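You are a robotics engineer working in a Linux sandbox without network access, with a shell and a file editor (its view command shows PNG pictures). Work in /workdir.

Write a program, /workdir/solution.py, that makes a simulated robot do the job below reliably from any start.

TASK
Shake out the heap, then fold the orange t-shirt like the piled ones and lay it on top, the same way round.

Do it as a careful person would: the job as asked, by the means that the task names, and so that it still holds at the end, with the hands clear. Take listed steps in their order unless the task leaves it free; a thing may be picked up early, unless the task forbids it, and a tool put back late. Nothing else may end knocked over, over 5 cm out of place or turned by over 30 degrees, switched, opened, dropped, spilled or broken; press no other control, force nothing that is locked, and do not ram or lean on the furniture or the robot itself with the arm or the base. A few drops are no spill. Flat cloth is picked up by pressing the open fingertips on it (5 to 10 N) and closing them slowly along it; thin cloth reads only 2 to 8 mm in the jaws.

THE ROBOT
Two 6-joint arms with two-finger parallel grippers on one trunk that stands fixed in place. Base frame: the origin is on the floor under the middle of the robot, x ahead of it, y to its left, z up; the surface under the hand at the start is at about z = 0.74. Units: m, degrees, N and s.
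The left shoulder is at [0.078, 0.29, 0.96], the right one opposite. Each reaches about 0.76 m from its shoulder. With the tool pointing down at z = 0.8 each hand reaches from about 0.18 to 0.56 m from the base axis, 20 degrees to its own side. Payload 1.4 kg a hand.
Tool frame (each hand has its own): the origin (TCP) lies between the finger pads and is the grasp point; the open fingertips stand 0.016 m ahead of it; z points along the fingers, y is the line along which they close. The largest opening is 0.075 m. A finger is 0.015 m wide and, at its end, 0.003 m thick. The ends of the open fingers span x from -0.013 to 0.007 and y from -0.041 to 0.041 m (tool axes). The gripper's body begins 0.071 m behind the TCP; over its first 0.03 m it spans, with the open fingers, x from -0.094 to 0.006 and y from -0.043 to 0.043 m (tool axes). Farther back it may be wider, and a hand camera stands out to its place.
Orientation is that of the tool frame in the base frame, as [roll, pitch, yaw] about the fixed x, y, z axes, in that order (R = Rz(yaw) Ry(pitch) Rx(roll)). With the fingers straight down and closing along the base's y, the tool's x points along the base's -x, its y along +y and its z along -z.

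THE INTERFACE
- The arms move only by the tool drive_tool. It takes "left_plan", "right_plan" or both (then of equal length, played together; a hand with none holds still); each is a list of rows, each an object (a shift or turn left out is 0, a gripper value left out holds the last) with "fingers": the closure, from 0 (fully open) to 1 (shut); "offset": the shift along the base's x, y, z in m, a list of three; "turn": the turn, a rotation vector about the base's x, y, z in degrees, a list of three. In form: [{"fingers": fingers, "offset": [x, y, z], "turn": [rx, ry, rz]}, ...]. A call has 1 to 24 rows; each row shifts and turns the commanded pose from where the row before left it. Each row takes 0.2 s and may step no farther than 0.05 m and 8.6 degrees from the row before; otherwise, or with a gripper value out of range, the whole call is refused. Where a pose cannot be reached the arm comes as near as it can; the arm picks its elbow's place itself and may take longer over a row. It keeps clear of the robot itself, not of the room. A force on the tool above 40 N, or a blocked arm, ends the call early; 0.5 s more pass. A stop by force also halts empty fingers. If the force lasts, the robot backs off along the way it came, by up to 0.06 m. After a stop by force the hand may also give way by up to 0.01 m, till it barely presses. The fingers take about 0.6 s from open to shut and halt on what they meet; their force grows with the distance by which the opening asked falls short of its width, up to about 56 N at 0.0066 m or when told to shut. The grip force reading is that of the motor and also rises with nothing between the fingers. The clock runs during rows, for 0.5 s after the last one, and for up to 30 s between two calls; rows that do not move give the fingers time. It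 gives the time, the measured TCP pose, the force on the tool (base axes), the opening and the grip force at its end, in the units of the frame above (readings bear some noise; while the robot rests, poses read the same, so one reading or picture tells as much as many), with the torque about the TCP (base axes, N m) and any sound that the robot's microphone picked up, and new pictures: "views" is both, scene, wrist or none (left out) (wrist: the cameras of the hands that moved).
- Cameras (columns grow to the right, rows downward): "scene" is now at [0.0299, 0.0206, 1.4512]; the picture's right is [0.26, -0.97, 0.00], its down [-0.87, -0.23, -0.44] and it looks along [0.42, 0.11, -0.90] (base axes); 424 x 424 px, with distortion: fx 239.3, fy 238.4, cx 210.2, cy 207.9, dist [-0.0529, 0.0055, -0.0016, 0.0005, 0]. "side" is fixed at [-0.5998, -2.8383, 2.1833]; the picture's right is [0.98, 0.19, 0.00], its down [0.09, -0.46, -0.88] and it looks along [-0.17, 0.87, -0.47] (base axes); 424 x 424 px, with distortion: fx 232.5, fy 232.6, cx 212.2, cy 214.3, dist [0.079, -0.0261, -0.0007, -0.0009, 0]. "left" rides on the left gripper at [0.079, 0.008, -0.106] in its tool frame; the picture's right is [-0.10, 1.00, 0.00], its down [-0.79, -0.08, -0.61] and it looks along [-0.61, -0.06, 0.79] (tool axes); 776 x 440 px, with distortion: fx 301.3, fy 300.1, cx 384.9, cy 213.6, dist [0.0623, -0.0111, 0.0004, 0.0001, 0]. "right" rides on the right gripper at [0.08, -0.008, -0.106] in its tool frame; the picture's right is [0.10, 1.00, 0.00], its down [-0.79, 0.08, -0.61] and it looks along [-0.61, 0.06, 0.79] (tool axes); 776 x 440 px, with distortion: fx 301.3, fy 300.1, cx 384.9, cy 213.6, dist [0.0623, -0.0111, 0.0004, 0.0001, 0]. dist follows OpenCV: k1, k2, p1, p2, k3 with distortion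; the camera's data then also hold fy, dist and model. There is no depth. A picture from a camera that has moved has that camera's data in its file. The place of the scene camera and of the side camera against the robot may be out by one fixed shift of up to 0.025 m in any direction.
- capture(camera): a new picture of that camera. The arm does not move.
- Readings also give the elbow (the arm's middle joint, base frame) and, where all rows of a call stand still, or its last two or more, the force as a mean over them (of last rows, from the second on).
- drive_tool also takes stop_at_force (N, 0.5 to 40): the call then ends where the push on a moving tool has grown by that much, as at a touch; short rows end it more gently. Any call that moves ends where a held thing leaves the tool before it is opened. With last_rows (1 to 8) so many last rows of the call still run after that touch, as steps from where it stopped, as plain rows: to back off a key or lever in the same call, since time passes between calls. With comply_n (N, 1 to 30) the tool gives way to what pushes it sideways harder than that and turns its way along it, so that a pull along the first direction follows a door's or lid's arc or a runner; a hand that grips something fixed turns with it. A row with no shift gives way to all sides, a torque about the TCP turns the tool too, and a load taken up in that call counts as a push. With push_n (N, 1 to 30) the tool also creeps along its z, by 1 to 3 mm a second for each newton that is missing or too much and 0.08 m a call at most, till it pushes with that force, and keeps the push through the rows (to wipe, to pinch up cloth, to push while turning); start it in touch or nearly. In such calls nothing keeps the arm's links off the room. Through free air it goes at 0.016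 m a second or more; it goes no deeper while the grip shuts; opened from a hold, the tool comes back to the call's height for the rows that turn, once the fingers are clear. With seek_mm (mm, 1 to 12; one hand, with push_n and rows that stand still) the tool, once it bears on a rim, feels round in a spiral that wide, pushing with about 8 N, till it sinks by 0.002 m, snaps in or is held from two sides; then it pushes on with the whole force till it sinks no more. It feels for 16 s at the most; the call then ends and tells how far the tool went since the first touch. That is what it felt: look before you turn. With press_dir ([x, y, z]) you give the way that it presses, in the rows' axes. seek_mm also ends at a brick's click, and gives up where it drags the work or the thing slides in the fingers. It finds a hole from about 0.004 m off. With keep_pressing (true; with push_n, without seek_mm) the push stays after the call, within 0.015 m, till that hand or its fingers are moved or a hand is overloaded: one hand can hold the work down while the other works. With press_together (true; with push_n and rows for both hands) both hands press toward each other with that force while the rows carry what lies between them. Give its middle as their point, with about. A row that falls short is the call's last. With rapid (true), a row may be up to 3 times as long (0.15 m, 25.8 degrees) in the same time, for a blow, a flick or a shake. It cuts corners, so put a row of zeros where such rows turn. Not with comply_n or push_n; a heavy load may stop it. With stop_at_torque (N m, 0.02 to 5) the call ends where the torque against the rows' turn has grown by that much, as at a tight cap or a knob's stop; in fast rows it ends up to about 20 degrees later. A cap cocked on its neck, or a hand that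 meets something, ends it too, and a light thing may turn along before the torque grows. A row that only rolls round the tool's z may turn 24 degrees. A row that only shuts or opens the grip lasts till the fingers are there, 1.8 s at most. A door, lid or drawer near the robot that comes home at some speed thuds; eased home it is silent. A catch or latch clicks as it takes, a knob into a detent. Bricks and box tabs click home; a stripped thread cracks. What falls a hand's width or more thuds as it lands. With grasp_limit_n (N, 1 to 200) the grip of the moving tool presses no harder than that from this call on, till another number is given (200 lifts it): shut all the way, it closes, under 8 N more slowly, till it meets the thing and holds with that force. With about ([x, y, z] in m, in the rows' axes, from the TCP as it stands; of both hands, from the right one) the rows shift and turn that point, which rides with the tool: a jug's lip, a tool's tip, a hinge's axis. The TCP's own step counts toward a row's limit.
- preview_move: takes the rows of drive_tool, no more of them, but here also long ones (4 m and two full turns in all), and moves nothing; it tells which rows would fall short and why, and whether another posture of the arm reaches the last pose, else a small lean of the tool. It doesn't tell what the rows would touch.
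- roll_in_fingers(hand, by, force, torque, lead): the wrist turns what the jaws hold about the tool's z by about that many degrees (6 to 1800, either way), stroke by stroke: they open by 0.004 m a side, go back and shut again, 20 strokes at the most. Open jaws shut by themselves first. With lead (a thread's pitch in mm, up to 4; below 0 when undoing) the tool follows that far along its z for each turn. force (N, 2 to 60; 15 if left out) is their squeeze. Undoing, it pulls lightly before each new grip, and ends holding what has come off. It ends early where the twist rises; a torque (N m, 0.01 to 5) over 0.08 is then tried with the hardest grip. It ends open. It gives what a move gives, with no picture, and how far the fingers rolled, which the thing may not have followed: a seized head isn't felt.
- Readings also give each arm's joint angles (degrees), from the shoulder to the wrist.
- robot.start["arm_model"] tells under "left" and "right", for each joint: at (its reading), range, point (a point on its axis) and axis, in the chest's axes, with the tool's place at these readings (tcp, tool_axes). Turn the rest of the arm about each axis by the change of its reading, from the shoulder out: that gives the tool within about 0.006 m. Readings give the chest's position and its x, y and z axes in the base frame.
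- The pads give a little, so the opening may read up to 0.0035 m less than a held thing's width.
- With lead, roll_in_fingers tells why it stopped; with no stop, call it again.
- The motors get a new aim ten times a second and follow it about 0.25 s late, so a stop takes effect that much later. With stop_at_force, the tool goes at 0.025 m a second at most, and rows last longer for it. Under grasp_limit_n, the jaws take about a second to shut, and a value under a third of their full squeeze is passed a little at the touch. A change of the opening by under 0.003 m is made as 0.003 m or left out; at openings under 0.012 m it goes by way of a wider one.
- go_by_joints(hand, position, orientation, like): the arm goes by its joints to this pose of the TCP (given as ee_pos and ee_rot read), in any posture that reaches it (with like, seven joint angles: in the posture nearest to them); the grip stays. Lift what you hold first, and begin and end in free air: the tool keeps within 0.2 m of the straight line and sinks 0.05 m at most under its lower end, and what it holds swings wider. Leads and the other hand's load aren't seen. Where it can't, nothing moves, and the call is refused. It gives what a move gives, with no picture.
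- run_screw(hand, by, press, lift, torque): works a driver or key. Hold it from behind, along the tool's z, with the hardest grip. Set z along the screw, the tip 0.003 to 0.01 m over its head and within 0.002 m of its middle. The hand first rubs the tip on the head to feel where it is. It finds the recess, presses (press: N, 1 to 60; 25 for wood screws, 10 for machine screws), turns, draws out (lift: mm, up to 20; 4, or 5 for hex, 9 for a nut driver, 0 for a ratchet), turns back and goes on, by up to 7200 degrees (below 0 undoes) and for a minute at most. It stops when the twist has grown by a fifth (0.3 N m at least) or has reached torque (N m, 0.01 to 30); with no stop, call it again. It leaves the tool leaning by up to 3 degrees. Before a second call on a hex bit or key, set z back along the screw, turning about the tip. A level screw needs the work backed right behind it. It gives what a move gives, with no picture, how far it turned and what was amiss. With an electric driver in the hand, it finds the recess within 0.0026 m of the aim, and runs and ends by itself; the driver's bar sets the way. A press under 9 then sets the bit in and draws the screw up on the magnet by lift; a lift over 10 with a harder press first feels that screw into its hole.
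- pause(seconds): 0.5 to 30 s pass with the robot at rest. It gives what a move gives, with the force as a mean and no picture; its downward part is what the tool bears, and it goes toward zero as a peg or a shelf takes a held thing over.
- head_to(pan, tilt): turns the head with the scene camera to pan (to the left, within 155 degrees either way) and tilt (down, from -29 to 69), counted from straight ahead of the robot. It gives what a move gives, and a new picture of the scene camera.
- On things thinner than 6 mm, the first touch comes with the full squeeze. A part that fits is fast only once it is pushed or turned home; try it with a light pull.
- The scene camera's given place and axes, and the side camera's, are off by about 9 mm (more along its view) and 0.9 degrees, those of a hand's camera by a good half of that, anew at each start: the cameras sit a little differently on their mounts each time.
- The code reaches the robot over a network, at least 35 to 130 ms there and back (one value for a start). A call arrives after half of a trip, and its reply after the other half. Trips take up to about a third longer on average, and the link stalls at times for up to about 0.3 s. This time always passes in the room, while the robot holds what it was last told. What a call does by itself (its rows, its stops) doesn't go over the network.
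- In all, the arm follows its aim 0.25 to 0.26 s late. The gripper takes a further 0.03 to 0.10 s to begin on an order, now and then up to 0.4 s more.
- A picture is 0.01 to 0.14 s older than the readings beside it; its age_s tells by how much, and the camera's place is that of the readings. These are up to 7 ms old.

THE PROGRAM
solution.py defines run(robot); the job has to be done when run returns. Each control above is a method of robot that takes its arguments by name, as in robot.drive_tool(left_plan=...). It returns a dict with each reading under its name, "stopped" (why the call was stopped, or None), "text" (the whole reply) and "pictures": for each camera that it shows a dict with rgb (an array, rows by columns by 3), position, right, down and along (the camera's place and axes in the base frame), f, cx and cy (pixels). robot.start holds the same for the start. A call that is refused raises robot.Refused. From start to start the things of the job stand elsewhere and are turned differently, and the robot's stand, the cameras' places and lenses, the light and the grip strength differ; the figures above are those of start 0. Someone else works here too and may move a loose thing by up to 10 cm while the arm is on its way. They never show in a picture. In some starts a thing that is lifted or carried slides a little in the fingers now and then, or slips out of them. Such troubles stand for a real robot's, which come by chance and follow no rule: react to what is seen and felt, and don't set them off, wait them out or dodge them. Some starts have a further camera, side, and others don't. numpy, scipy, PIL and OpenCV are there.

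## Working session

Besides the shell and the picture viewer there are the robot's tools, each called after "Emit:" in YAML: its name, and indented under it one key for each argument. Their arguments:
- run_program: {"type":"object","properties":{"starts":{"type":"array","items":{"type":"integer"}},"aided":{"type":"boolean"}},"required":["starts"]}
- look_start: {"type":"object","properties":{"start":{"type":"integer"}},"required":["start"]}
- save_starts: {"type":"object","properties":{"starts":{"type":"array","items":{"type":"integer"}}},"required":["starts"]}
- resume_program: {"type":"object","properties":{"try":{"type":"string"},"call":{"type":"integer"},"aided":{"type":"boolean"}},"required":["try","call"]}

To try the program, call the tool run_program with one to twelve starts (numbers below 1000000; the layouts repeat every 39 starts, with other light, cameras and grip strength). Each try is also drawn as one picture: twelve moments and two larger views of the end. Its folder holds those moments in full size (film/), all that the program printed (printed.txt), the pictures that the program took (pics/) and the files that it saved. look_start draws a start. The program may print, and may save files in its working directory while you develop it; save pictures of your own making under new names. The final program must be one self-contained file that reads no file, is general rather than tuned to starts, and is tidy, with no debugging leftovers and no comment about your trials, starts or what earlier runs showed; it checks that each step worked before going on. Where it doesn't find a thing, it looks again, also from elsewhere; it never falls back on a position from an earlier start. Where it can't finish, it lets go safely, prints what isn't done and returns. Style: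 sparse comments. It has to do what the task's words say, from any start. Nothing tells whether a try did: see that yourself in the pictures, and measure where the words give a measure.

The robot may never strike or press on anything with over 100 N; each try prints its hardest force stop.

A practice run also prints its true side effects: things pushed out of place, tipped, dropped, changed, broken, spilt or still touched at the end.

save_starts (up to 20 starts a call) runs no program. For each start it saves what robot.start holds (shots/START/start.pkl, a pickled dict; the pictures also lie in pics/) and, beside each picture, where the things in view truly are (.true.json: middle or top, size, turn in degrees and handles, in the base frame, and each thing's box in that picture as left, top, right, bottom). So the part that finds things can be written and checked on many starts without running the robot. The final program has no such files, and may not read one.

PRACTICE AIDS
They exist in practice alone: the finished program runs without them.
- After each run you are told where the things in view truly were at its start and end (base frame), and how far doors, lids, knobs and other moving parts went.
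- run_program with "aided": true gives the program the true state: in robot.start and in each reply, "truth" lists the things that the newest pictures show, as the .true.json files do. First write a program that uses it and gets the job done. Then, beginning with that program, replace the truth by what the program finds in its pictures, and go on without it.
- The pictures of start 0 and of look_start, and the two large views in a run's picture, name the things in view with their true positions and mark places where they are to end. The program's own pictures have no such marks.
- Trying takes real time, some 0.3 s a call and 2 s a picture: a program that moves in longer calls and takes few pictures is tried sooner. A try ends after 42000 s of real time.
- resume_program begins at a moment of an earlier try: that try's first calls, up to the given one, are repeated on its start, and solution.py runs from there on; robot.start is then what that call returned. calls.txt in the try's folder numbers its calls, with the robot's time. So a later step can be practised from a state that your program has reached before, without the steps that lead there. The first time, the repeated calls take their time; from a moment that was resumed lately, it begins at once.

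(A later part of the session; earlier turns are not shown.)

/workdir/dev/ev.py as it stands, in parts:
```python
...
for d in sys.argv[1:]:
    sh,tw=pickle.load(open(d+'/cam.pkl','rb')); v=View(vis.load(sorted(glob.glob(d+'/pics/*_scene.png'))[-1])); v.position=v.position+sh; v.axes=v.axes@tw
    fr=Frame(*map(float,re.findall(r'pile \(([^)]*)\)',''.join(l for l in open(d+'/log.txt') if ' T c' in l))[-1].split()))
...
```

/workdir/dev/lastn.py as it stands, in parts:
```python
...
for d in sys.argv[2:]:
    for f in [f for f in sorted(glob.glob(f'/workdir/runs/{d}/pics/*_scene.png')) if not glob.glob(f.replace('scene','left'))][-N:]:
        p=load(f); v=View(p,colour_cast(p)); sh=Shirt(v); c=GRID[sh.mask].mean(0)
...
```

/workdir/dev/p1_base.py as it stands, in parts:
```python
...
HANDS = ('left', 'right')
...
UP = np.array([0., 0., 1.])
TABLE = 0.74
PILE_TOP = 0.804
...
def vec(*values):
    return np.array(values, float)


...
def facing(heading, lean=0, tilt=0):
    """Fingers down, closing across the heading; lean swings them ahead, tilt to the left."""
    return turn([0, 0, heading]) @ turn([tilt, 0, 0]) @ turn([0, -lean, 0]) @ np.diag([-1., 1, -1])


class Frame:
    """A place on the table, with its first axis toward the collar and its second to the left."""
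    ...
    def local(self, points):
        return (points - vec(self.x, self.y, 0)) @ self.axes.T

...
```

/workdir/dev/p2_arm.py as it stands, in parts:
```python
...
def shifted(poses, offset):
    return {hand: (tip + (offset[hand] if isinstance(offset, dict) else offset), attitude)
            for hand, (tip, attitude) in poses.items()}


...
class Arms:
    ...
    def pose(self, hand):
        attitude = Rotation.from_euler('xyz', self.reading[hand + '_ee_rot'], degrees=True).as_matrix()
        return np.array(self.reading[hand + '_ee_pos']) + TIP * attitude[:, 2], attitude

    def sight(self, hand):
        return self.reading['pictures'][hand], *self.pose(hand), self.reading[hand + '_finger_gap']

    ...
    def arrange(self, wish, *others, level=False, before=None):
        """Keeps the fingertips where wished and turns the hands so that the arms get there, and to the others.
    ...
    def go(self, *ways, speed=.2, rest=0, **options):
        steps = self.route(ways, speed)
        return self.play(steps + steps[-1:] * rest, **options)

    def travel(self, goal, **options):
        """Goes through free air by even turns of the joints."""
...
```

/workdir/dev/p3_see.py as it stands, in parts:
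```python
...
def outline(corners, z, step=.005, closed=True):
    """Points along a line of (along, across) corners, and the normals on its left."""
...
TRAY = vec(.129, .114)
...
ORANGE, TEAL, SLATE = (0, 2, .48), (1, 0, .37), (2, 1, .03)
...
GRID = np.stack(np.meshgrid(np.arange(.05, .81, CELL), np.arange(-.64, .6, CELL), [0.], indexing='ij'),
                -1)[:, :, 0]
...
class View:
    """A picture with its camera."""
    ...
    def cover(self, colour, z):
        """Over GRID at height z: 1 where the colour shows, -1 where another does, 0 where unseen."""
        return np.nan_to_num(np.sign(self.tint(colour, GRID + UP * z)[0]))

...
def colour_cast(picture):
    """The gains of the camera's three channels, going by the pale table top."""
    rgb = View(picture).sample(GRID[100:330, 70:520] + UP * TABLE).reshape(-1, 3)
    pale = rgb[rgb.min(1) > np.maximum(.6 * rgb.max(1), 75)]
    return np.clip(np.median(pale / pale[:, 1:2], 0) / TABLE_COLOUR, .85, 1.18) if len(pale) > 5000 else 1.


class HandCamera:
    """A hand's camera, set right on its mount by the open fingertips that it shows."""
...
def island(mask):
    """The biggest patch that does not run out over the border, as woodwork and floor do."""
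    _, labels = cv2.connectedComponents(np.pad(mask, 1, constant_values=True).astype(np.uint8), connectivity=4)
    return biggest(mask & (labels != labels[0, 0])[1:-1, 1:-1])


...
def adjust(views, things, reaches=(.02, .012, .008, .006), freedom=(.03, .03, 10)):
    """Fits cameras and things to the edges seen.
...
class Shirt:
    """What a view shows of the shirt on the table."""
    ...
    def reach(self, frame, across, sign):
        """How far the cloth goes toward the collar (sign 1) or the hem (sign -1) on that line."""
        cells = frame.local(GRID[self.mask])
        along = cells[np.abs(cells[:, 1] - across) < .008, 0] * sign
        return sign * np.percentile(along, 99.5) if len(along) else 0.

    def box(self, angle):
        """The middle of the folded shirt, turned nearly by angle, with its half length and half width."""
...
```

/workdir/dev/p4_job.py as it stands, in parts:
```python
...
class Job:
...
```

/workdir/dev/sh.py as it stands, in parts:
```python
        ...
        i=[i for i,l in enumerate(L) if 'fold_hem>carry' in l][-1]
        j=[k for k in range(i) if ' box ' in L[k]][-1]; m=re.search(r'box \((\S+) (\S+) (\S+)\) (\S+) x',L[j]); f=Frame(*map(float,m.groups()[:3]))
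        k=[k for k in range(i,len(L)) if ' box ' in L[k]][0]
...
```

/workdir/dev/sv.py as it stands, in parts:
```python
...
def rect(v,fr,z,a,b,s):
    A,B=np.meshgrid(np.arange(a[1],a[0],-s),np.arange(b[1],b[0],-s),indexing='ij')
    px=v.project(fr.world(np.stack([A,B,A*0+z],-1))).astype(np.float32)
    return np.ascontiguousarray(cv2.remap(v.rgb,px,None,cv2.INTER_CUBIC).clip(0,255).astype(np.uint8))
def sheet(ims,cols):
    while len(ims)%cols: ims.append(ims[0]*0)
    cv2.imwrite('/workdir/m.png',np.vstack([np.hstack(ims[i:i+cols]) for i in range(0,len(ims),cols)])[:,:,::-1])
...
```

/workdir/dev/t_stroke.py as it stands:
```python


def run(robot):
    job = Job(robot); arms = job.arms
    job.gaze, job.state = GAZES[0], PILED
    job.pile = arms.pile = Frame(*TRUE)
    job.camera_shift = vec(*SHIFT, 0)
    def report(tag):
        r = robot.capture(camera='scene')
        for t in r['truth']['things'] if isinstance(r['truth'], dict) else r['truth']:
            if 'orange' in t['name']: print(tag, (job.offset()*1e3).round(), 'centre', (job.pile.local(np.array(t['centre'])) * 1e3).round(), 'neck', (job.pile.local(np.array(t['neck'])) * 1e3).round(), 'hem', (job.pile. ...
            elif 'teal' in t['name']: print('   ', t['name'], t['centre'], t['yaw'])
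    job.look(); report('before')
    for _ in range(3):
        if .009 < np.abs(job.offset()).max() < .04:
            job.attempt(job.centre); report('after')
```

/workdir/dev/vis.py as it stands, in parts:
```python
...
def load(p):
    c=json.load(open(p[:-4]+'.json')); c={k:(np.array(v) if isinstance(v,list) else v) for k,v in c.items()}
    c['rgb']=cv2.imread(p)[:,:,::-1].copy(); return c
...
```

```bash
cd /workdir; cat dev/tops.py; grep -n "def closeup" -A14 dev/dbg.py; cat dev/dbg.py | head -80; python3 - <<'E'
import glob,cv2,numpy as np
T=[]
for d in sorted(glob.glob('runs/093_start*')):
    im=cv2.imread(sorted(glob.glob(d+'/pics/*_right.png'))[-2])[0:330,198:578][::-1,::-1].copy()
    cv2.putText(im,d[-3:],(4,20),0,.7,(0,255,255),2); T.append(im)
cv2.imwrite('m.png',np.vstack([np.hstack(T[i:i+4]) for i in (0,4,8)]))
E
```

```text
import sys,glob,cv2,numpy as np
sys.path.insert(0,'/workdir/dev'); from vis import *
# tops.py x0 x1 y0 y1 z cols files
x=tuple(map(float,sys.argv[1:3]));y=tuple(map(float,sys.argv[3:5]));z=float(sys.argv[5]);cols=int(sys.argv[6]);s=.001
ims=[]
for f in sys.argv[7:]:
    i=grid(top(load(f),z,x,y,s),x,y,s); cv2.putText(i,f.split('/')[-3][4:]+' '+f.split('/')[-1][:3],(40,i.shape[0]-5),0,.45,(0,255,255),1); ims.append(i)
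while len(ims)%cols: ims.append(ims[0]*0)
cv2.imwrite('/workdir/m.png',np.vstack([np.hstack(ims[i:i+cols]) for i in range(0,len(ims),cols)])[:,:,::-1])
56:def closeup(spy):
57-    job = spy.job; p = job.pile
58-    if spy.T: p = truth_frames(spy.T)[1] or p
59-    job.arms.travel(job.arms.arrange({'right': (p(-.03, 0, .92), facing(p.angle, -5))}), views='wrist', openings=[.075])
60-    job.arms.travel(job.arms.arrange({'right': (p(-.03, -.1, .89), facing(80, 20))}), views='wrist')
61-    job.arms.park(views='scene')
62-    pickle.dump((job.camera_shift, job.camera_turn), open('cam.pkl', 'wb'))
63-    o, p = truth_frames(spy.T or [])
64-    if o and p: print('END c', (p.local(np.array(o['centre']))[:2] * 1e3).round(), 'top', o['top_z'], 'neck', (p.local(np.array(o['neck']))[:2] * 1e3).round())
65-def run(robot):
66-    spy = Spy(robot)
67-    run0(spy)
68-    if spy.job.state == PILED: closeup(spy)
69-stand0 = Job.standing
70-def standing(self, hand):


# ================================================================ development only
import os, time, traceback, pickle
START = int(os.getcwd().split('start')[-1].split('_')[0]) if 'start' in os.getcwd() else 0
LOG = open('log.txt', 'w')
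def log(*a): print(*a, file=LOG, flush=True)
def truth_frames(T):
    o = [t for t in T if 'orange' in t['name']]; p = [t for t in T if 'teal' in t['name']]
    return (o[0] if o else None), (Frame(*p[0]['centre'][:2], p[0]['yaw'] + 90) if p else None)
def fs(f): return 'None' if f is None else '(%.3f %.3f %.1f)' % (f.x, f.y, f.angle)
class Spy:
    def __init__(s, robot): s.robot = robot; s.start = robot.start; s.Refused = robot.Refused; s.t0 = time.time(); s.job = None; s.n = 0; s.T = robot.start.get('truth')
    def __getattr__(s, name):
        def call(**k):
            fr = [f.name for f in traceback.extract_stack()[:-1] if f.name not in ('<module>', 'run', 'run0', 'play', 'go', '<listcomp>', 'see', 'attempt', 'shake_and_lay')]
            fr = fr[fr.index('do') + 1:] if 'do' in fr else fr[-3:]
            tag = '>'.join(fr)
            if name == 'drive_tool' and 'views' not in k:
                for key, v in SPY_VIEWS.items():
                    if tag.startswith(key[0]) and key[1] in tag: k['views'] = v
            r = getattr(s.robot, name)(**k); s.n += 1
            line = '%03d %-28s t=%.0f/%.0f' % (s.n, tag, r.get('time', 0), time.time() - s.t0)
            if name == 'drive_tool':
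                for h in HANDS:
                    if h + '_plan' in k:
                        R = Rotation.from_euler('xyz', r[h + '_ee_rot'], degrees=True).as_matrix(); p = np.array(r[h + '_ee_pos']) + TIP * R[:, 2]
                        line += ' | %s %s e%s F%s g%.4f' % (h[0], p.round(3), ((p - s.job.arms.aim[h][0]) * 1e3).round().astype(int), np.round(r.get(h + '_mean force', r[h + '_force'])).astype(int), r[h + '_finger_gap'])
            log(line)
            if r.get('stopped') or 'short by' in r.get('text', ''):
                t = [l for l in r['text'].split('\n') if 'short by' in l or 'stopped in' in l]; log('   !!', t, [(r[h + '_ee_rot'], r[h + '_joint angles']) for h in HANDS]); print('!!', s.n, tag, str(t)[2:32])
            if r.get('truth') and r.get('pictures'):
                s.T = r['truth']; o, p = truth_frames(s.T)
                if o: log('      T', 'c',  o['centre'], 'top', o['top_z'], 'open', o['lies_open'], 'neck', o['neck'], 'own', o['own_corners'], 'pile', fs(p), 'corners', o['corners'])
            return r
        return call
SPY_VIEWS = {('stack', 'swing'): 'scene', ('fold_hem', 'carry'): 'scene'}
see0 = Job.see
def see(self, scene):
    ok = see0(self, scene); pickle.dump(scene, open('see%03d.pkl' % self.robot.n, 'wb'), protocol=4) if 0 else np.savez_compressed('see%03d.npz' % self.robot.n, rgb=(scene.rgb - 3).round().clip(0, 255).astype(np.uint8), position=scene.position, axes=scene.axes, focal=scene.focal, centre=scene.centre, lens=scene.lens); sh = self.shirt; sp = sh.spread(); hv = None
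    msg = 'see: pile %s state %d area %.4f' % (fs(self.pile), self.state, sh.area)
    if sp: msg += ' spread %s ov %.3f hem %s' % (fs(sp), overlap(sh.mask, drawn(SHIRT, sp)), [round(float(sh.reach(sp, a, -1)), 3) for a in (.1, 0, -.1)])
    if .01 < sh.area < .07 and self.state != PILED: bx = sh.box(8); msg += ' box %s %.3f x %.3f' % (fs(bx[0]), 2 * bx[1], 2 * bx[2])
    if hv: msg += ' halved %s fold %.3f slope %.2f hemtips %s' % (fs(hv[0]), hv[1], hv[2], [round(float(sh.reach(hv[0], a, 1)), 3) for a in (.125, -.125)])
    if self.robot.T:
        o, p = truth_frames(self.robot.T); f = sp or (hv and hv[0])
        if p and self.pile: msg += ' | pile err %s %.1f' % ((p.local(self.pile(0, 0))[:2] * 1e3).round(), self.pile.angle - p.angle)
        if o and f: msg += ' neck %s open %.2f top %.3f hem %s' % ((f.local(np.array(o['neck']))[:2] * 1e3).round(), o['lies_open'], o['top_z'], (f.local(np.array(o['own_corners'][:2]))[:, :2] * 1e3).round().tolist())
    log('   ', msg)
    return ok
Job.see = see
init0 = Job.__init__
def init(self, robot): init0(self, robot); robot.job = self
Job.__init__ = init
run0 = run
def closeup(spy):
    job = spy.job; p = job.pile
    if spy.T: p = truth_frames(spy.T)[1] or p
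    job.arms.travel(job.arms.arrange({'right': (p(-.03, 0, .92), facing(p.angle, -5))}), views='wrist', openings=[.075])
    job.arms.travel(job.arms.arrange({'right': (p(-.03, -.1, .89), facing(80, 20))}), views='wrist')
    job.arms.park(views='scene')
    pickle.dump((job.camera_shift, job.camera_turn), open('cam.pkl', 'wb'))
    o, p = truth_frames(spy.T or [])
    if o and p: print('END c', (p.local(np.array(o['centre']))[:2] * 1e3).round(), 'top', o['top_z'], 'neck', (p.local(np.array(o['neck']))[:2] * 1e3).round())
def run(robot):
    spy = Spy(robot)
    run0(spy)
    if spy.job.state == PILED: closeup(spy)
stand0 = Job.standing
def standing(self, hand):
    t0 = time.process_time(); out = stand0(self, hand); tip, att = self.arms.pose(hand)
    log('       stand', hand, 'off', ((out[0] - tip) * 1e3).round(), 'rot(tool)', (att.T @ turn_between(att, out[1])).round(1), 'slope %.1f' % np.degrees(out[1][2, 1]), 'agree %.2f' % AG[0], 'at', out[0][:2].round(3), 'cpu %.1f' % (time.process_time() - t0))
    return out
Job.standing = standing
align0 = Shirt.align
NA = [0]; AG = [0]
def align(self, view, tip):
    out = align0(self, view, tip); im = np.ascontiguousarray(np.nan_to_num(view.rgb, nan=60).clip(0, 255).astype(np.uint8)[:, :, ::-1])
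    for x, y in out[0].project(self.rim()[0]).clip(-9, 999): cv2.circle(im, (int(x), int(y)), 1, (255, 0, 0), -1)
    AG[0] = out[1]; NA[0] += 1; cv2.imwrite('al%02d.jpg' % NA[0], im[:350]); return out
```

View /workdir/m.png

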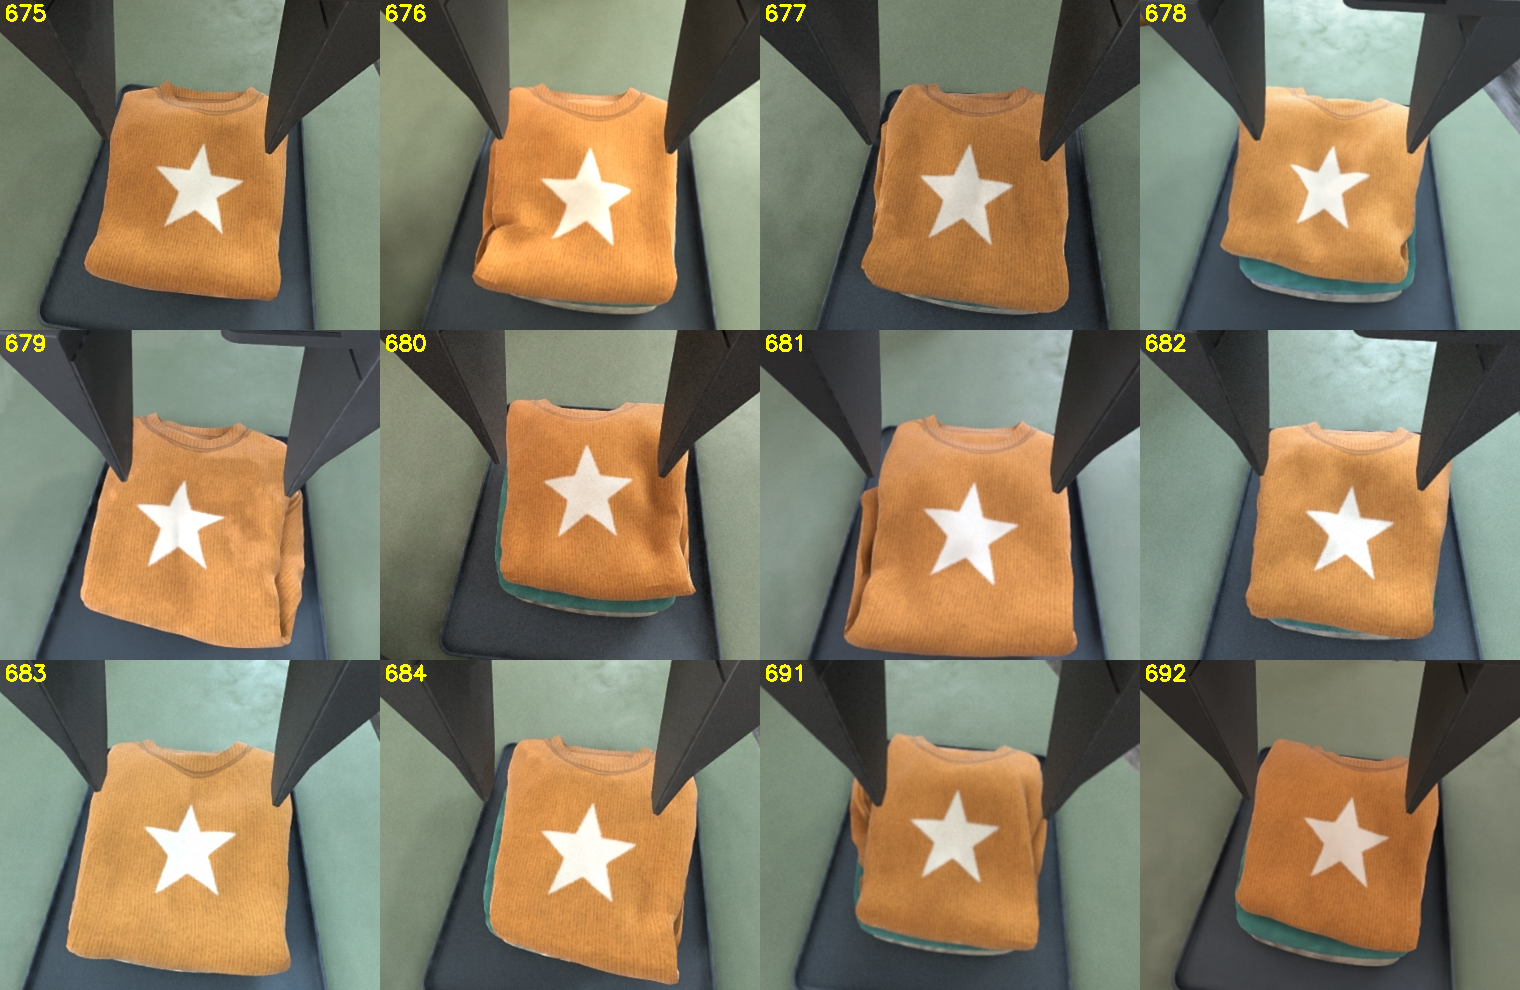

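```bash
cd /workdir; cat dev/sv.py; grep -n "fold_hem\|stand\|see:" runs/093_start679/log.txt | cut -c1-210 | sed -n 18,70p; ls runs/093_start679/pics | grep scene.png | tr '\n' ' '
```

```text
# sv.py mode idx cols dirs : calibrated top views; mode t (table) or p (pile)
import sys,glob,re
exec(''.join(open(f'/workdir/dev/{n}.py').read() for n in('p1_base','p2_arm','p3_see')))
def load(f):
    d=np.load(f); v=View.__new__(View)
    for k in d: setattr(v,k,d[k])
    v.rgb=v.rgb.astype(np.float32)+3; return v
def rect(v,fr,z,a,b,s):
    A,B=np.meshgrid(np.arange(a[1],a[0],-s),np.arange(b[1],b[0],-s),indexing='ij')
    px=v.project(fr.world(np.stack([A,B,A*0+z],-1))).astype(np.float32)
    return np.ascontiguousarray(cv2.remap(v.rgb,px,None,cv2.INTER_CUBIC).clip(0,255).astype(np.uint8))
def sheet(ims,cols):
    while len(ims)%cols: ims.append(ims[0]*0)
    cv2.imwrite('/workdir/m.png',np.vstack([np.hstack(ims[i:i+cols]) for i in range(0,len(ims),cols)])[:,:,::-1])
if __name__=='__main__':
    mode=sys.argv[1]; idx=eval(sys.argv[2]+','); ims=[]
    for d in sys.argv[4:]:
        fs=sorted(glob.glob(d+'/see*.npz'))
        for i in idx:
            f=fs[min(i,len(fs)-1)]; v=load(f)
            im=rect(v,Frame(0,0,0),.746,(.2,.7),(-.16,.38),.0015)
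            cv2.putText(im,d.split('start')[-1]+':'+f[-7:-4],(2,12),0,.45,(255,255,0),1); ims.append(im)
    sheet(ims,int(sys.argv[3]))
97:    see: pile (0.353 -0.215 -14.9) state 3 area 0.0713
105:       stand left off [0. 0. 2.] rot(tool) [0. 0. 0.] slope -1.0 agree 0.65 at [0.596 0.2  ] cpu 0.1
106:       stand right off [-10.  14.   1.] rot(tool) [ 1.   0.2 -0.9] slope -2.3 agree 0.83 at [0.347 0.27 ] cpu 0.1
110:       stand left off [0. 0. 2.] rot(tool) [0. 0. 0.] slope -1.4 agree 0.63 at [0.597 0.202] cpu 0.1
111:       stand right off [-10.  14.   3.] rot(tool) [0. 0. 0.] slope -0.5 agree 0.75 at [0.358 0.254] cpu 0.1
121:    see: pile (0.353 -0.215 -15.1) state 4 area 0.0448 box (0.452 0.084 9.1) 0.341 x 0.136
123:070 fold_hem>straddle>set_down>set_down>travel t=181/1399 | l [0.582 0.184 0.876] e[0 1 2] F[-5 -1  0] g0.0300 | r [0.607 0.031 0.875] e[-2 -3  1] F[-9 -2  1] g0.0303
124:071 fold_hem>straddle>set_down>set_down t=183/1400 | l [0.59  0.158 0.808] e[ 3 -1  7] F[0 0 0] g0.0500 | r [0.601 0.055 0.8  ] e[-3 -3 -1] F[-5 -2  1] g0.0503
125:072 fold_hem>straddle>set_down>set_down>press t=187/1405 | l [0.587 0.159 0.759] e[ 5 -3 14] F[1 1 3] g0.0500 | r [0.605 0.056 0.763] e[ 8  4 25] F[1 0 4] g0.0500
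128:       stand left off [-9.  1.  4.] rot(tool) [ 0.8 -2.5 -3.2] slope -49.6 agree 1.00 at [0.577 0.16 ] cpu 0.1
129:       stand right off [ 6. 14. -2.] rot(tool) [ 5.9  4.2 -3.4] slope 45.6 agree 0.88 at [0.611 0.07 ] cpu 0.1
130:073 fold_hem>straddle>set_down>set_down t=188/1406 | l [0.593 0.158 0.78 ] e[-1 -1 -4] F[ 1  0 -1] g0.0500 | r [0.593 0.047 0.771] e[ -5   0 -16] F[ 5  2 -3] g0.0503
131:074 fold_hem>straddle>set_down>set_down>press t=191/1409 | l [0.596 0.159 0.759] e[ 7 -3 19] F[-4  0  5] g0.0500 | r [0.597 0.047 0.763] e[ 7  6 25] F[-6 -2  6] g0.0500
133:       stand left off [-9.  2.  5.] rot(tool) [ 0.7 -2.1 -3.5] slope -49.6 agree 1.00 at [0.587 0.161] cpu 0.1
134:       stand right off [-8. 10. -1.] rot(tool) [ 4.  -0.5 -1.8] slope 47.1 agree 0.82 at [0.589 0.057] cpu 0.1
135:075 fold_hem>straddle>set_down>set_down t=192/1410 | l [0.59  0.157 0.768] e[ -4   1 -16] F[ 7  1 -4] g0.0500 | r [0.613 0.049 0.788] e[-1  1  0] F[-8 -2  2] g0.0503
136:076 fold_hem>straddle>set_down>set_down>press t=195/1413 | l [0.595 0.157 0.759] e[ 7 -3 20] F[-5  0  5] g0.0500 | r [0.613 0.048 0.764] e[ 7  6 27] F[-2  0  5] g0.0500
138:       stand left off [-9.  2.  5.] rot(tool) [ 0.7 -2.3 -3.4] slope -49.6 agree 1.00 at [0.586 0.159] cpu 0.1
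139:       stand right off [-7. 12. -1.] rot(tool) [ 2.6  0.7 -1.7] slope 48.1 agree 0.85 at [0.606 0.06 ] cpu 0.1
140:077 fold_hem>straddle>grounded   t=196/1415 | l [0.595 0.157 0.76 ] e[ 5 -2 13] F[-5  0  4] g0.0500 | r [0.613 0.049 0.764] e[ 4  5 17] F[-5 -1  4] g0.0500
141:078 fold_hem>wedge               t=198/1418 | l [0.602 0.146 0.76 ] e[ 8 10 10] F[5 4 2] g0.0500 | r [0.614 0.061 0.764] e[ 8 -7 15] F[-8 -4  3] g0.0503
142:079 fold_hem>gather              t=201/1465 | l [0.599 0.127 0.742] e[ 4  1 10] F[-5  1  3] g0.0056 | r [0.606 0.077 0.746] e[ 4  0 13] F[-4 -2  3] g0.0026
143:080 fold_hem>carry               t=206/1580 | l [0.336 0.083 0.803] e[ 1 -1  1] F[0 1 1] g0.0048 | r [0.34  0.039 0.811] e[1 0 3] F[ 0 -1  0] g0.0026
145:081 fold_hem>carry               t=208/1622 | l [0.334 0.099 0.783] e[  4 -10   6] F[-1 -2  0] g0.0052 | r [0.341 0.023 0.791] e[-1  9  8] F[-2  0  0] g0.0026
147:082 fold_hem>unclasp             t=209/1652 | l [0.334 0.102 0.782] e[ 4 -7  4] F[-1 -1  1] g0.0318 | r [0.341 0.018 0.788] e[-1  4  5] F[-1  0  1] g0.0326
148:083 fold_hem>unclasp             t=210/1682 | l [0.294 0.103 0.778] e[-2  0 -3] F[-2  2 -1] g0.0318 | r [0.307 0.008 0.784] e[-1  0 -3] F[ 2  2 -2] g0.0326
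149:084 fold_hem>unclasp             t=212/1706 | l [0.288 0.15  0.874] e[-1 -3 -5] F[ 0  0 -2] g0.0318 | r [ 0.31  -0.043  0.884] e[-3 -2 -6] F[ 0  1 -3] g0.0326
153:    see: pile (0.353 -0.215 -15.1) state 5 area 0.0267 box (0.367 0.064 7.8) 0.175 x 0.159
160:       stand left off [ 2.  0. -0.] rot(tool) [-0.6  1.  -0.2] slope -11.4 agree 0.96 at [0.432 0.119] cpu 0.1
161:       stand right off [ 6.  1. -7.] rot(tool) [-4.8 -1.6 -6.1] slope -5.2 agree 1.00 at [0.45  0.033] cpu 0.1
165:       stand left off [2. 0. 1.] rot(tool) [0. 0. 0.] slope -11.7 agree 1.00 at [0.427 0.121] cpu 0.1
166:       stand right off [ 8.  3. -6.] rot(tool) [-3.  -1.4 -5.5] slope -7.2 agree 1.00 at [0.445 0.034] cpu 0.1
195:    see: pile (0.353 -0.215 -15.1) state 6 area 0.0296
210:    see: pile (0.353 -0.215 -15.1) state 6 area 0.0313
219:    see: pile (0.353 -0.215 -15.1) state 6 area 0.0323
000_scene.png 002_scene.png 007_scene.png 017_scene.png 021_scene.png 022_scene.png 040_scene.png 050_scene.png 061_scene.png 064_scene.png 069_scene.png 070_scene.png 075_scene.png 080_scene.png 084_scene.png 088_scene.png 091_scene.png 100_scene.png 101_scene.png 106_scene.png 109_scene.png 114_scene.png 115_scene.png 116_scene.png 119_scene.png 120_scene.png 123_scene.png 128_scene.png 142_scene.png 149_scene.png 152_scene.png 
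```

```bash
cd /workdir; cat > dev/hv.py <<'E'
# hv.py dirs : the head's view at over, laid and after (strip frame)
import sys,re,os,pickle,json
sys.path.insert(0,'/workdir/dev'); from sv import *
import vis
def views(d):
    L=open(d+'/log.txt').read().split('\n')
    i=[i for i,l in enumerate(L) if 'fold_hem>carry' in l][-1]
    j=[k for k in range(i) if ' box ' in L[k]][-1]; m=re.search(r'box \((\S+) (\S+) (\S+)\) (\S+) x',L[j]); f=Frame(*map(float,m.groups()[:3]))
    sh,tw=pickle.load(open(d+'/cam.pkl','rb'))
    calls=[l.split() for l in open(d+'/calls.txt') if l[0].isdigit()]
    n=int(L[i][:3])
    # pictures are numbered by calls, with extras; match by the order of the logged truths
    fs=sorted(glob.glob(d+'/pics/*_scene.png')); ns=[int(x[-13:-10]) for x in fs]
    pairs=[k for k in range(len(ns)-2) if ns[k+1]==ns[k]+1 and ns[k]>=n-1 and not os.path.exists(fs[k].replace('scene','left'))]
    k=pairs[0]; out=[]
    cast=colour_cast(vis.load(fs[k+2]))
    for x in fs[k:k+3]:
        v=View(vis.load(x),cast); v.position=v.position+sh; v.axes=v.axes@tw; out.append(v)
    return f,float(m.group(4))/2,out,L,i
if __name__=='__main__':
    T=[]
    for d in sys.argv[1:]:
        f,l,V,_,_=views(d)
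        im=np.hstack([rect(v,f,.76,(-.2,.08),(-.1,.1),.001) for v in V]); cv2.putText(im,d[-3:],(4,16),0,.5,(255,255,0),1); T.append(im)
    sheet(T,3)
E
python3 dev/hv.py runs/093_start*
```

```text
(no output)
```

View /workdir/m.png

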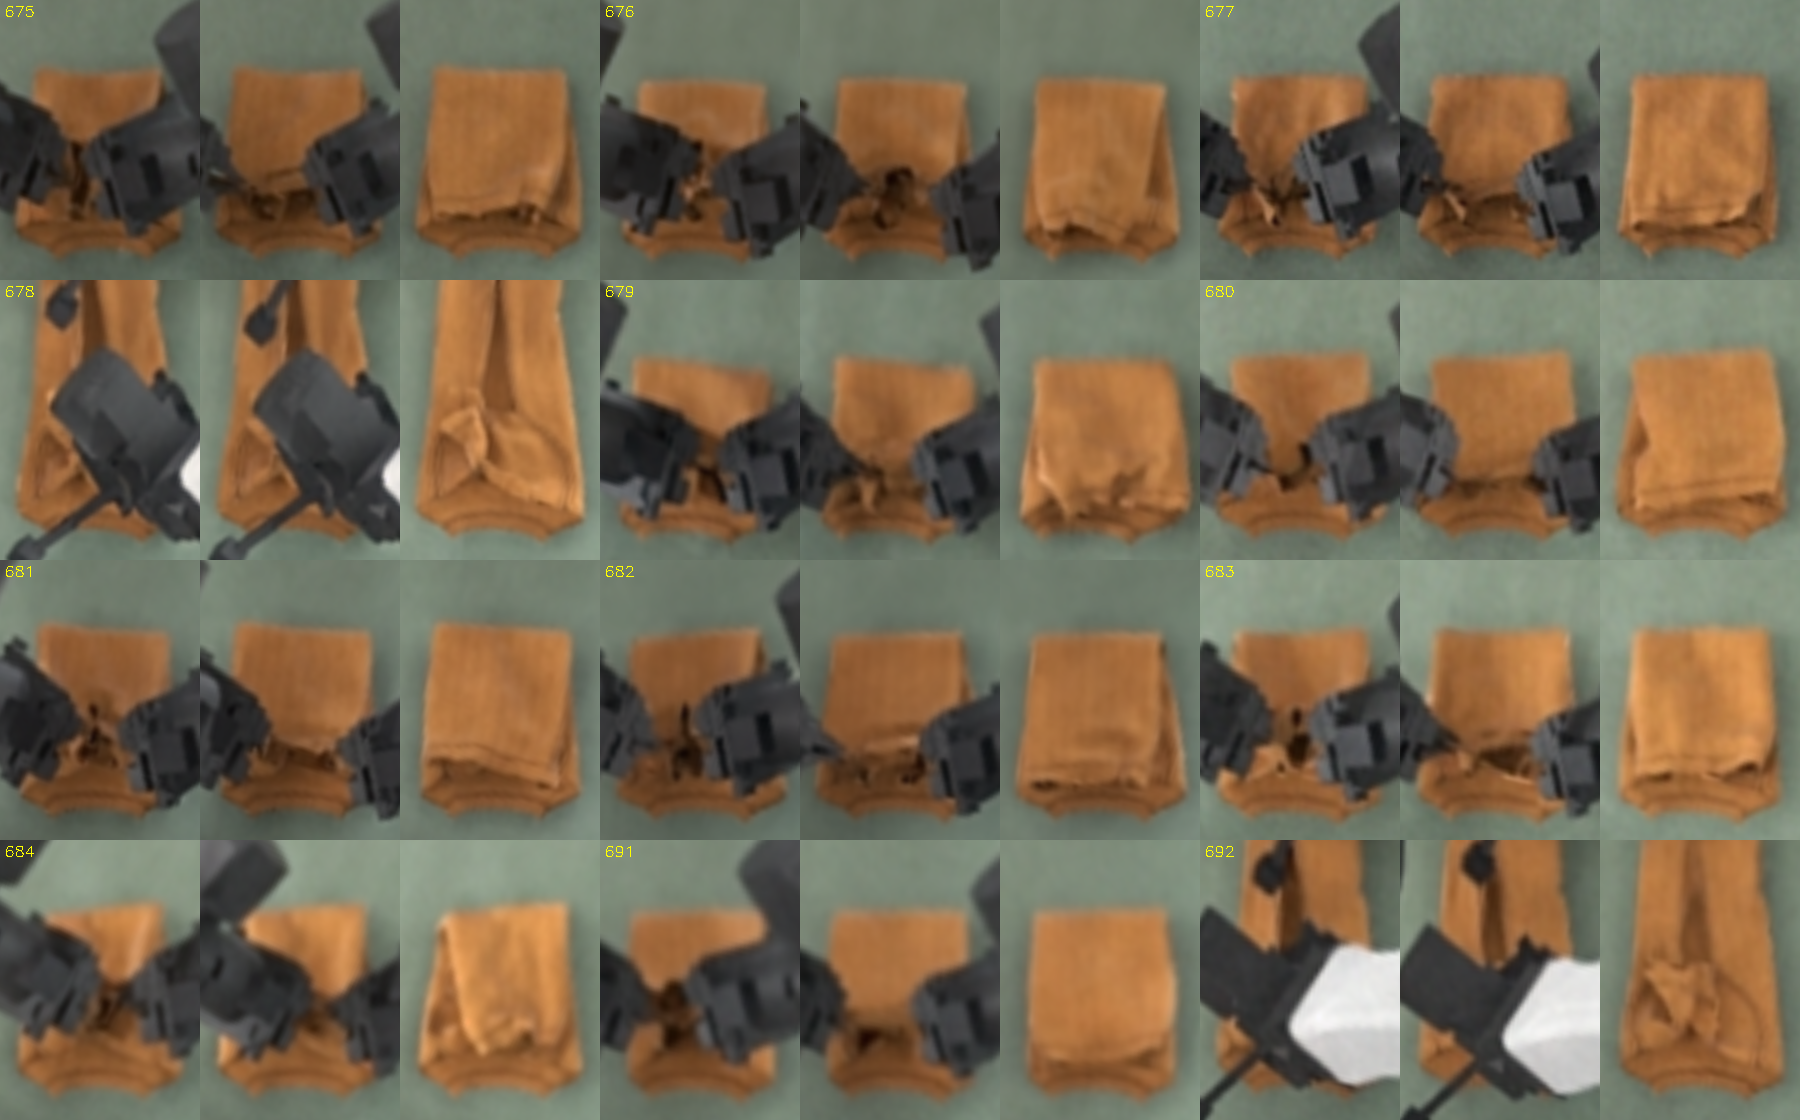

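```bash
cd /workdir; cat > dev/sh2.py <<'E'
import sys,re,numpy as np,ast,os,glob
sys.path.insert(0,'/workdir/dev'); from sv import *
def g(T,k): return np.array(ast.literal_eval(re.search(k+r' (\[\[.*?\]\]|\[.*?\])',T).group(1)))
def pts(l): return np.array([m.split() for m in re.findall(r'\| [lr] \[([^\]]*)\]',l)],float)
R=[];N=[]
for d in sys.argv[1:]:
    if not os.path.exists(d+'/log.txt'): continue
    L=open(d+'/log.txt').read().split('\n')
    try:
        i=[i for i,l in enumerate(L) if 'fold_hem>carry' in l][-1]
        j=[k for k in range(i) if ' box ' in L[k]][-1]; m=re.search(r'box \((\S+) (\S+) (\S+)\) (\S+) x',L[j]); f=Frame(*map(float,m.groups()[:3]))
        k=[k for k in range(i,len(L)) if ' box ' in L[k]][0]
        def off(T,f): return ((f.local(g(T,'own')[:2])-f.local(g(T,'neck')))*1e3)[:,1]
        a=off(L[k-1],f)
        B=[-np.array(re.search(r'off \[([^\]]*)\]',[l for l in L[j:i] if 'stand '+h in l][-1]).group(1).split(),float)@f.axes.T for h in HANDS]
        p=Frame(*map(float,re.findall(r'pile \(([^)]*)\)',''.join(l for l in L if ' T c' in l))[-1].split()))
        e=[n for n,l in enumerate(L) if 'drape>' in l][-1]
        T=[l for l in L[e:] if ' T c' in l]; c=off(T[-1],p)
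        gaps=[float(x) for x in re.findall(r'g(0\.\d+)',L[i])]
        gs=[float(x) for x in re.findall(r'g(0\.\d+)',[l for l in L if 'stack>gather' in l][-1])]
        # the packet as the head saw it
        n=int([l for l in L[:k] if re.match(r'\d\d\d ',l)][-1][:3]); sh=Shirt(load(d+'/see%03d.npz'%n)); pk,ln,wd=sh.box(f.angle)
        skew=np.degrees((sh.reach(f,.045,1)-sh.reach(f,-.045,1))/.09)
        R.append([a.mean(),c.mean(),(B[0][1]+B[1][1])/2,B[0][0]-B[1][0],(gaps[0]-gaps[1])*1e3,skew,pk.angle-f.angle,(gs[0]-gs[1])*1e3,p.angle,p.x*100,p.y*100,4. if int(d[5:8])>=66 else 0]); N.append(d)
    except Exception as x: pass
R=np.array(R); names='table end bias biasdx gapdiff foldskew boxturn gap2 pangle px py aim'.split()
print(len(R)); print(dict(zip(names,zip(R.mean(0).round(1),R.std(0).round(1)))))
C=np.corrcoef(R.T)
for t in (0,1): print(names[t],{n:(round(C[t,k],2),round(np.polyfit(R[:,k],R[:,t],1)[0],2)) for k,n in enumerate(names)})
E
python3 dev/sh2.py runs/05[4-9]_start* runs/06[0-5]_start* runs/093_start* 2>&1 | sed 's/np.float64//g'
```

```text
92
{'table': ((-7.8), (14.0)), 'end': ((-7.0), (19.0)), 'bias': ((1.8), (4.6)), 'biasdx': ((0.5), (9.8)), 'gapdiff': ((0.3), (1.1)), 'foldskew': ((0.6), (3.4)), 'boxturn': ((-1.7), (1.9)), 'gap2': ((0.8), (1.0)), 'pangle': ((6.8), (12.7)), 'px': ((36.1), (5.1)), 'py': ((-29.6), (7.1)), 'aim': ((0.5), (1.3))}
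table {'table': ((1.0), (1.0)), 'end': ((0.56), (0.41)), 'bias': ((0.1), (0.32)), 'biasdx': ((0.22), (0.32)), 'gapdiff': ((0.19), (2.28)), 'foldskew': ((0.24), (1.0)), 'boxturn': ((0.25), (1.85)), 'gap2': ((0.01), (0.08)), 'pangle': ((0.12), (0.13)), 'px': ((-0.18), (-0.5)), 'py': ((0.08), (0.16)), 'aim': ((0.11), (1.14))}
end {'table': ((0.56), (0.76)), 'end': ((1.0), (1.0)), 'bias': ((0.19), (0.78)), 'biasdx': ((0.17), (0.33)), 'gapdiff': ((0.07), (1.21)), 'foldskew': ((0.24), (1.34)), 'boxturn': ((0.13), (1.29)), 'gap2': ((0.05), (0.95)), 'pangle': ((0.02), (0.03)), 'px': ((0.03), (0.12)), 'py': ((0.02), (0.05)), 'aim': ((0.15), (2.14))}
```

```bash
cd /workdir; for d in runs/09[5-9]_start*; do echo $d; head -3 $d/calls.txt; tail -3 $d/calls.txt; ls $d/pics | head -4; done; for s in 693 698 690 695 686; do tail -1 runs/094_start$s/calls.txt; done; cat runs/096_start698/truth.json; cat dev/mkt.py
```

```text
runs/095_start693
1 3.0 s drive_tool
2 4.2 s head_to
3 8.1 s drive_tool
109 268.6 s drive_tool
110 268.6 s capture
111 271.0 s drive_tool
143_scene.json
143_scene.png
144_right.json
144_right.png
runs/096_start698
1 3.8 s drive_tool
2 5.4 s head_to
3 9.0 s drive_tool
120 299.8 s drive_tool
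121 299.9 s capture
122 303.3 s drive_tool
155_scene.json
155_scene.png
156_right.json
156_right.png
runs/097_start690
1 3.2 s drive_tool
2 4.5 s head_to
3 7.8 s drive_tool
129 318.5 s drive_tool
130 318.6 s capture
131 321.4 s drive_tool
164_scene.json
164_scene.png
165_right.json
165_right.png
runs/098_start695
1 3.0 s drive_tool
2 4.3 s head_to
3 8.0 s drive_tool
123 318.4 s drive_tool
124 318.5 s capture
125 321.0 s drive_tool
159_scene.json
159_scene.png
160_right.json
160_right.png
runs/099_start686
1 3.7 s drive_tool
2 5.2 s head_to
3 8.4 s drive_tool
124 305.5 s drive_tool
125 305.6 s capture
126 308.5 s drive_tool
159_scene.json
159_scene.png
160_right.json
160_right.png
110 268.6 s capture
121 299.9 s capture
130 318.6 s capture
124 318.5 s capture
125 305.6 s capture
[{"name": "orange baby t-shirt", "centre": [0.397, -0.183, 0.818], "corners": [[0.315, -0.134, 0.828], [0.336, -0.261, 0.821], [0.503, -0.233, 0.807], [0.461, -0.092, 0.82]], "top_z": 0.838, "own_corners": [[0.453, -0.097, 0.806], [0.462, -0.195, 0.809], [0.387, -0.21, 0.812], [0.412, -0.18, 0.809]], "lies_open": 0.29, "neck": [0.49, -0.173, 0.805]}, {"name": "folded teal t-shirt", "centre": [0.402, -0.178, 0.794], "size": [0.163, 0.178, 0.02], "yaw": -83.0, "tilt": 0, "foot_top_z": [0.784, 0.804]}, {"name": "folded blue t-shirt", "centre": [0.407, -0.172, 0.774], "size": [0.163, 0.178, 0.02], "yaw": -83.0, "tilt": 0, "foot_top_z": [0.762, 0.786]}, {"name": "folded cream t-shirt", "centre": [0.404, -0.176, 0.754], "size": [0.163, 0.178, 0.02], "yaw": -84.0, "tilt": 0, "foot_top_z": [0.742, 0.766]}, {"name": "clothes tray", "centre": [0.399, -0.168, 0.746], "size": [0.23, 0.26, 0.012], "yaw": -84.0, "tilt": 0, "foot_top_z": [0.74, 0.752]}]import sys,glob,json
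S=''.join(open('/workdir/dev/'+f).read() for f in ('p1_base.py','p2_arm.py','p3_see.py','p4_job.py')); exec(S)
from PIL import Image
def load(f):
    p=json.load(open(f[:-4]+'.json')); p['rgb']=np.array(Image.open(f).convert('RGB')); return p
T=list(map(float,sys.argv[2:5])); p=load(f'/workdir/runs/{sys.argv[1]}/pics/007_scene.png'); q=find_pile(View(p,colour_cast(p)))
open('/workdir/solution.py','w').write(S+f'\nTRUE={T}; SHIFT=({T[0]-q.x},{T[1]-q.y})\n'+open('/workdir/dev/t_stroke.py').read()); print(q.x,q.y,q.angle)
```

```bash
cd /workdir; cat > dev/t_tuck.py <<'E'


def run(robot):
    import os
    job = Job(robot); arms = job.arms
    P = {686: (.300, -.250, 10), 690: (.390, -.317, 1), 693: (.285, -.333, 3), 695: (.355, -.397, 9), 698: (.398, -.169, 6)}
    start = int(os.getcwd().split('start')[-1].split('_')[0])
    p = job.pile = arms.pile = Frame(*P[start])
    arms.travel(arms.arrange({'right': (vec(.38, -.2, 1), facing(0))}), openings=[.075])
    arms.travel(arms.arrange({'right': (vec(.4, .03, .9), facing(0, -10))}), views='wrist', rest=2)
    camera = HandCamera(*arms.sight('right')); print('shift', camera.shift)

    def truth():
        T = arms.reading.get('truth') or []
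        for t in T:
            if 'orange' in t['name']: print('   corners', (p.local(np.array(t['corners']))[:, :2] * 1e3).round().tolist(), 'neck', (p.local(np.array(t['neck']))[:2] * 1e3).round(), 'hem', (p.local(np.array(t['own_corners'][:2]))[:, :2] * 1e3).round().tolist(), 'top', t['top_z'])
            if 'teal' in t['name']: print('   teal', (p.local(np.array(t['centre']))[:2] * 1e3).round(), t['yaw'] + 90 - p.angle)

    def above():
        arms.travel(arms.arrange({'right': (p(-.03, 0, .99), facing(p.angle))}), openings=[.075], rest=2, views='wrist')
        view, tip = camera.view(*arms.sight('right')), arms.pose('right')[0]
        rim = outline(TRAY * [(.9, -1), (-1, -1), (-1, 1), (.9, 1)], TABLE + .009, .008, closed=False)
        true = adjust([(view, tip, vec(.006, .006, .003, 3, 3, 3))], [(SLATE, rim, p)], (.03, .02, .012, .008, .006), 0)[0][0]
        cells = p.local(GRID[island(true.cover(ORANGE, PILE_TOP + .008) > 0)])[:, :2]
        stations = np.arange(-.06, .066, .005)
        out = {side: np.array([(side * cells[np.abs(cells[:, 0] - a) < .0025, 1]).max(initial=0) for a in stations]) for side in (1, -1)}
        for side in (1, -1): print(side, (out[side] * 1e3).round().astype(int))
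        truth()
        return stations, out

    stations, out = above()
    side = -1 if start == 690 else 1
    i = out[side][:-2].argmax(); along, edge = stations[i] - .005, out[side][i]
    down = arms.arrange({'right': (p(along, side * (edge + .025), PILE_TOP - .002), facing(p.angle, -5))}, level=True)
    inward = -side * p.axes[1]
    arms.travel(arms.arrange(shifted(down, UP * .08)), openings=[0])
    arms.go(down, shifted(down, inward * .008), speed=.05, rest=1, views='wrist')
    view, tip = camera.view(*arms.sight('right')), arms.pose('right')[0]
    cells = Frame(*tip[:2], p.angle).local(GRID[island(view.cover(ORANGE, tip[2] + .006) > 0)])
    gap = np.percentile(-side * cells[np.abs(cells[:, 0]) < .02, 1], .5); print('gap', gap, 'tip', p.local(tip).round(4))
    arms.go(shifted(arms.aim, inward * (gap - .004 + .016)), speed=.025, rest=1, views='wrist', stop_at_force=20)
    print('tip', p.local(arms.pose('right')[0]).round(4)); truth()
    arms.go(down, shifted(down, UP * .08), speed=.08)
    above()
E
cat dev/p1_base.py dev/p2_arm.py dev/p3_see.py dev/p4_job.py dev/t_tuck.py > solution.py; python3 -m py_compile solution.py
```

```text
(no output)
```

Emit:
resume_program:
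  try: "094_start686"
  call: 125
  aided: true

```text
start 686: the program ran to its end; ended at 324 s after 8 calls; force stops 0; side effects: none; picture: runs/100_start686/film.png
truly, at the start (base frame, m): orange baby t-shirt middle [0.384, 0.219, 0.742], its own corners (two of the hem, then the upper outer ends) [[0.174, 0.303, 0.742], [0.243, 0.043, 0.744], [0.522, 0.039, 0.743], [0.416, 0.443, 0.743]], the middle of its top edge [0.54, 0.26, 0.742], 100% lying open; folded teal t-shirt middle [0.296, -0.242, 0.794], turned -81.0 degrees; folded blue t-shirt middle [0.3, -0.235, 0.774], turned -80.0 degrees; folded cream t-shirt middle [0.298, -0.239, 0.754], turned -81.0 degrees; clothes tray middle [0.297, -0.241, 0.746], turned -81.0 degrees
truly, at the end (base frame, m): orange baby t-shirt middle [0.293, -0.253, 0.818], its own corners (two of the hem, then the upper outer ends) [[0.349, -0.209, 0.809], [0.379, -0.295, 0.818], [0.301, -0.231, 0.83], [0.332, -0.262, 0.813]], the middle of its top edge [0.378, -0.248, 0.806], 28% lying open; folded teal t-shirt middle [0.3, -0.253, 0.794], turned -82.0 degrees; folded blue t-shirt middle [0.304, -0.245, 0.774], turned -81.0 degrees; folded cream t-shirt middle [0.302, -0.249, 0.754], turned -82.0 degrees; clothes tray middle [0.297, -0.241, 0.746], turned -81.0 degrees
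shift [-0.00599904  0.00193924 -0.00816516]
1 [61 63 66 66 68 69 70 71 73 74 75 76 77 79 79 81 82 85 86 87 87 80 72 72
 73 72]
-1 [81 82 85 86 86 86 86 85 86 87 87 87 87 89 89 90 91 90 90 90 89 89 88 87
 87 84]
   corners [[-82.0, 59.0], [-77.0, -69.0], [75.0, -74.0], [70.0, 78.0]] neck [77. -6.] hem [[54.0, 36.0], [72.0, -53.0]] top 0.842
   teal [0. 0.] 0.0
gap 0.01901201470085681 tip [0.0319 0.1056 0.8052]
tip [0.0318 0.0754 0.8009]
   corners [[-81.0, 59.0], [-79.0, -69.0], [73.0, -80.0], [77.0, 62.0]] neck [ 77. -13.] hem [[56.0, 30.0], [70.0, -58.0]] top 0.843
   teal [-1. -3.] -2.0
1 [59 61 63 65 66 67 66 68 69 70 71 72 73 74 74 75 75 75 76 75 77 74 66 66
 67 66]
-1 [79 86 87 88 88 87 89 89 88 89 90 91 90 90 92 92 91 92 91 92 90 92 92 91
 90 88]
   corners [[-81.0, 59.0], [-79.0, -69.0], [73.0, -80.0], [70.0, 73.0]] neck [ 77. -12.] hem [[55.0, 32.0], [70.0, -58.0]] top 0.842
   teal [-1. -3.] -2.0
```

```bash
cd /workdir; cat > dev/tk.py <<'E'
import sys,glob,cv2,numpy as np
R=[]
for d in sys.argv[1:]:
    fs=sorted(glob.glob(d+'/pics/*_right.png'))[1:]
    R.append([cv2.imread(f)[0:380,178:598][::-1,::-1] for f in fs])
T=sum(R,[])
while len(T)%4: T.append(T[0]*0)
cv2.imwrite('m.png',np.vstack([np.hstack(T[i:i+4]) for i in range(0,len(T),4)]))
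E
python3 dev/tk.py runs/100_start686
```

```text
(no output)
```

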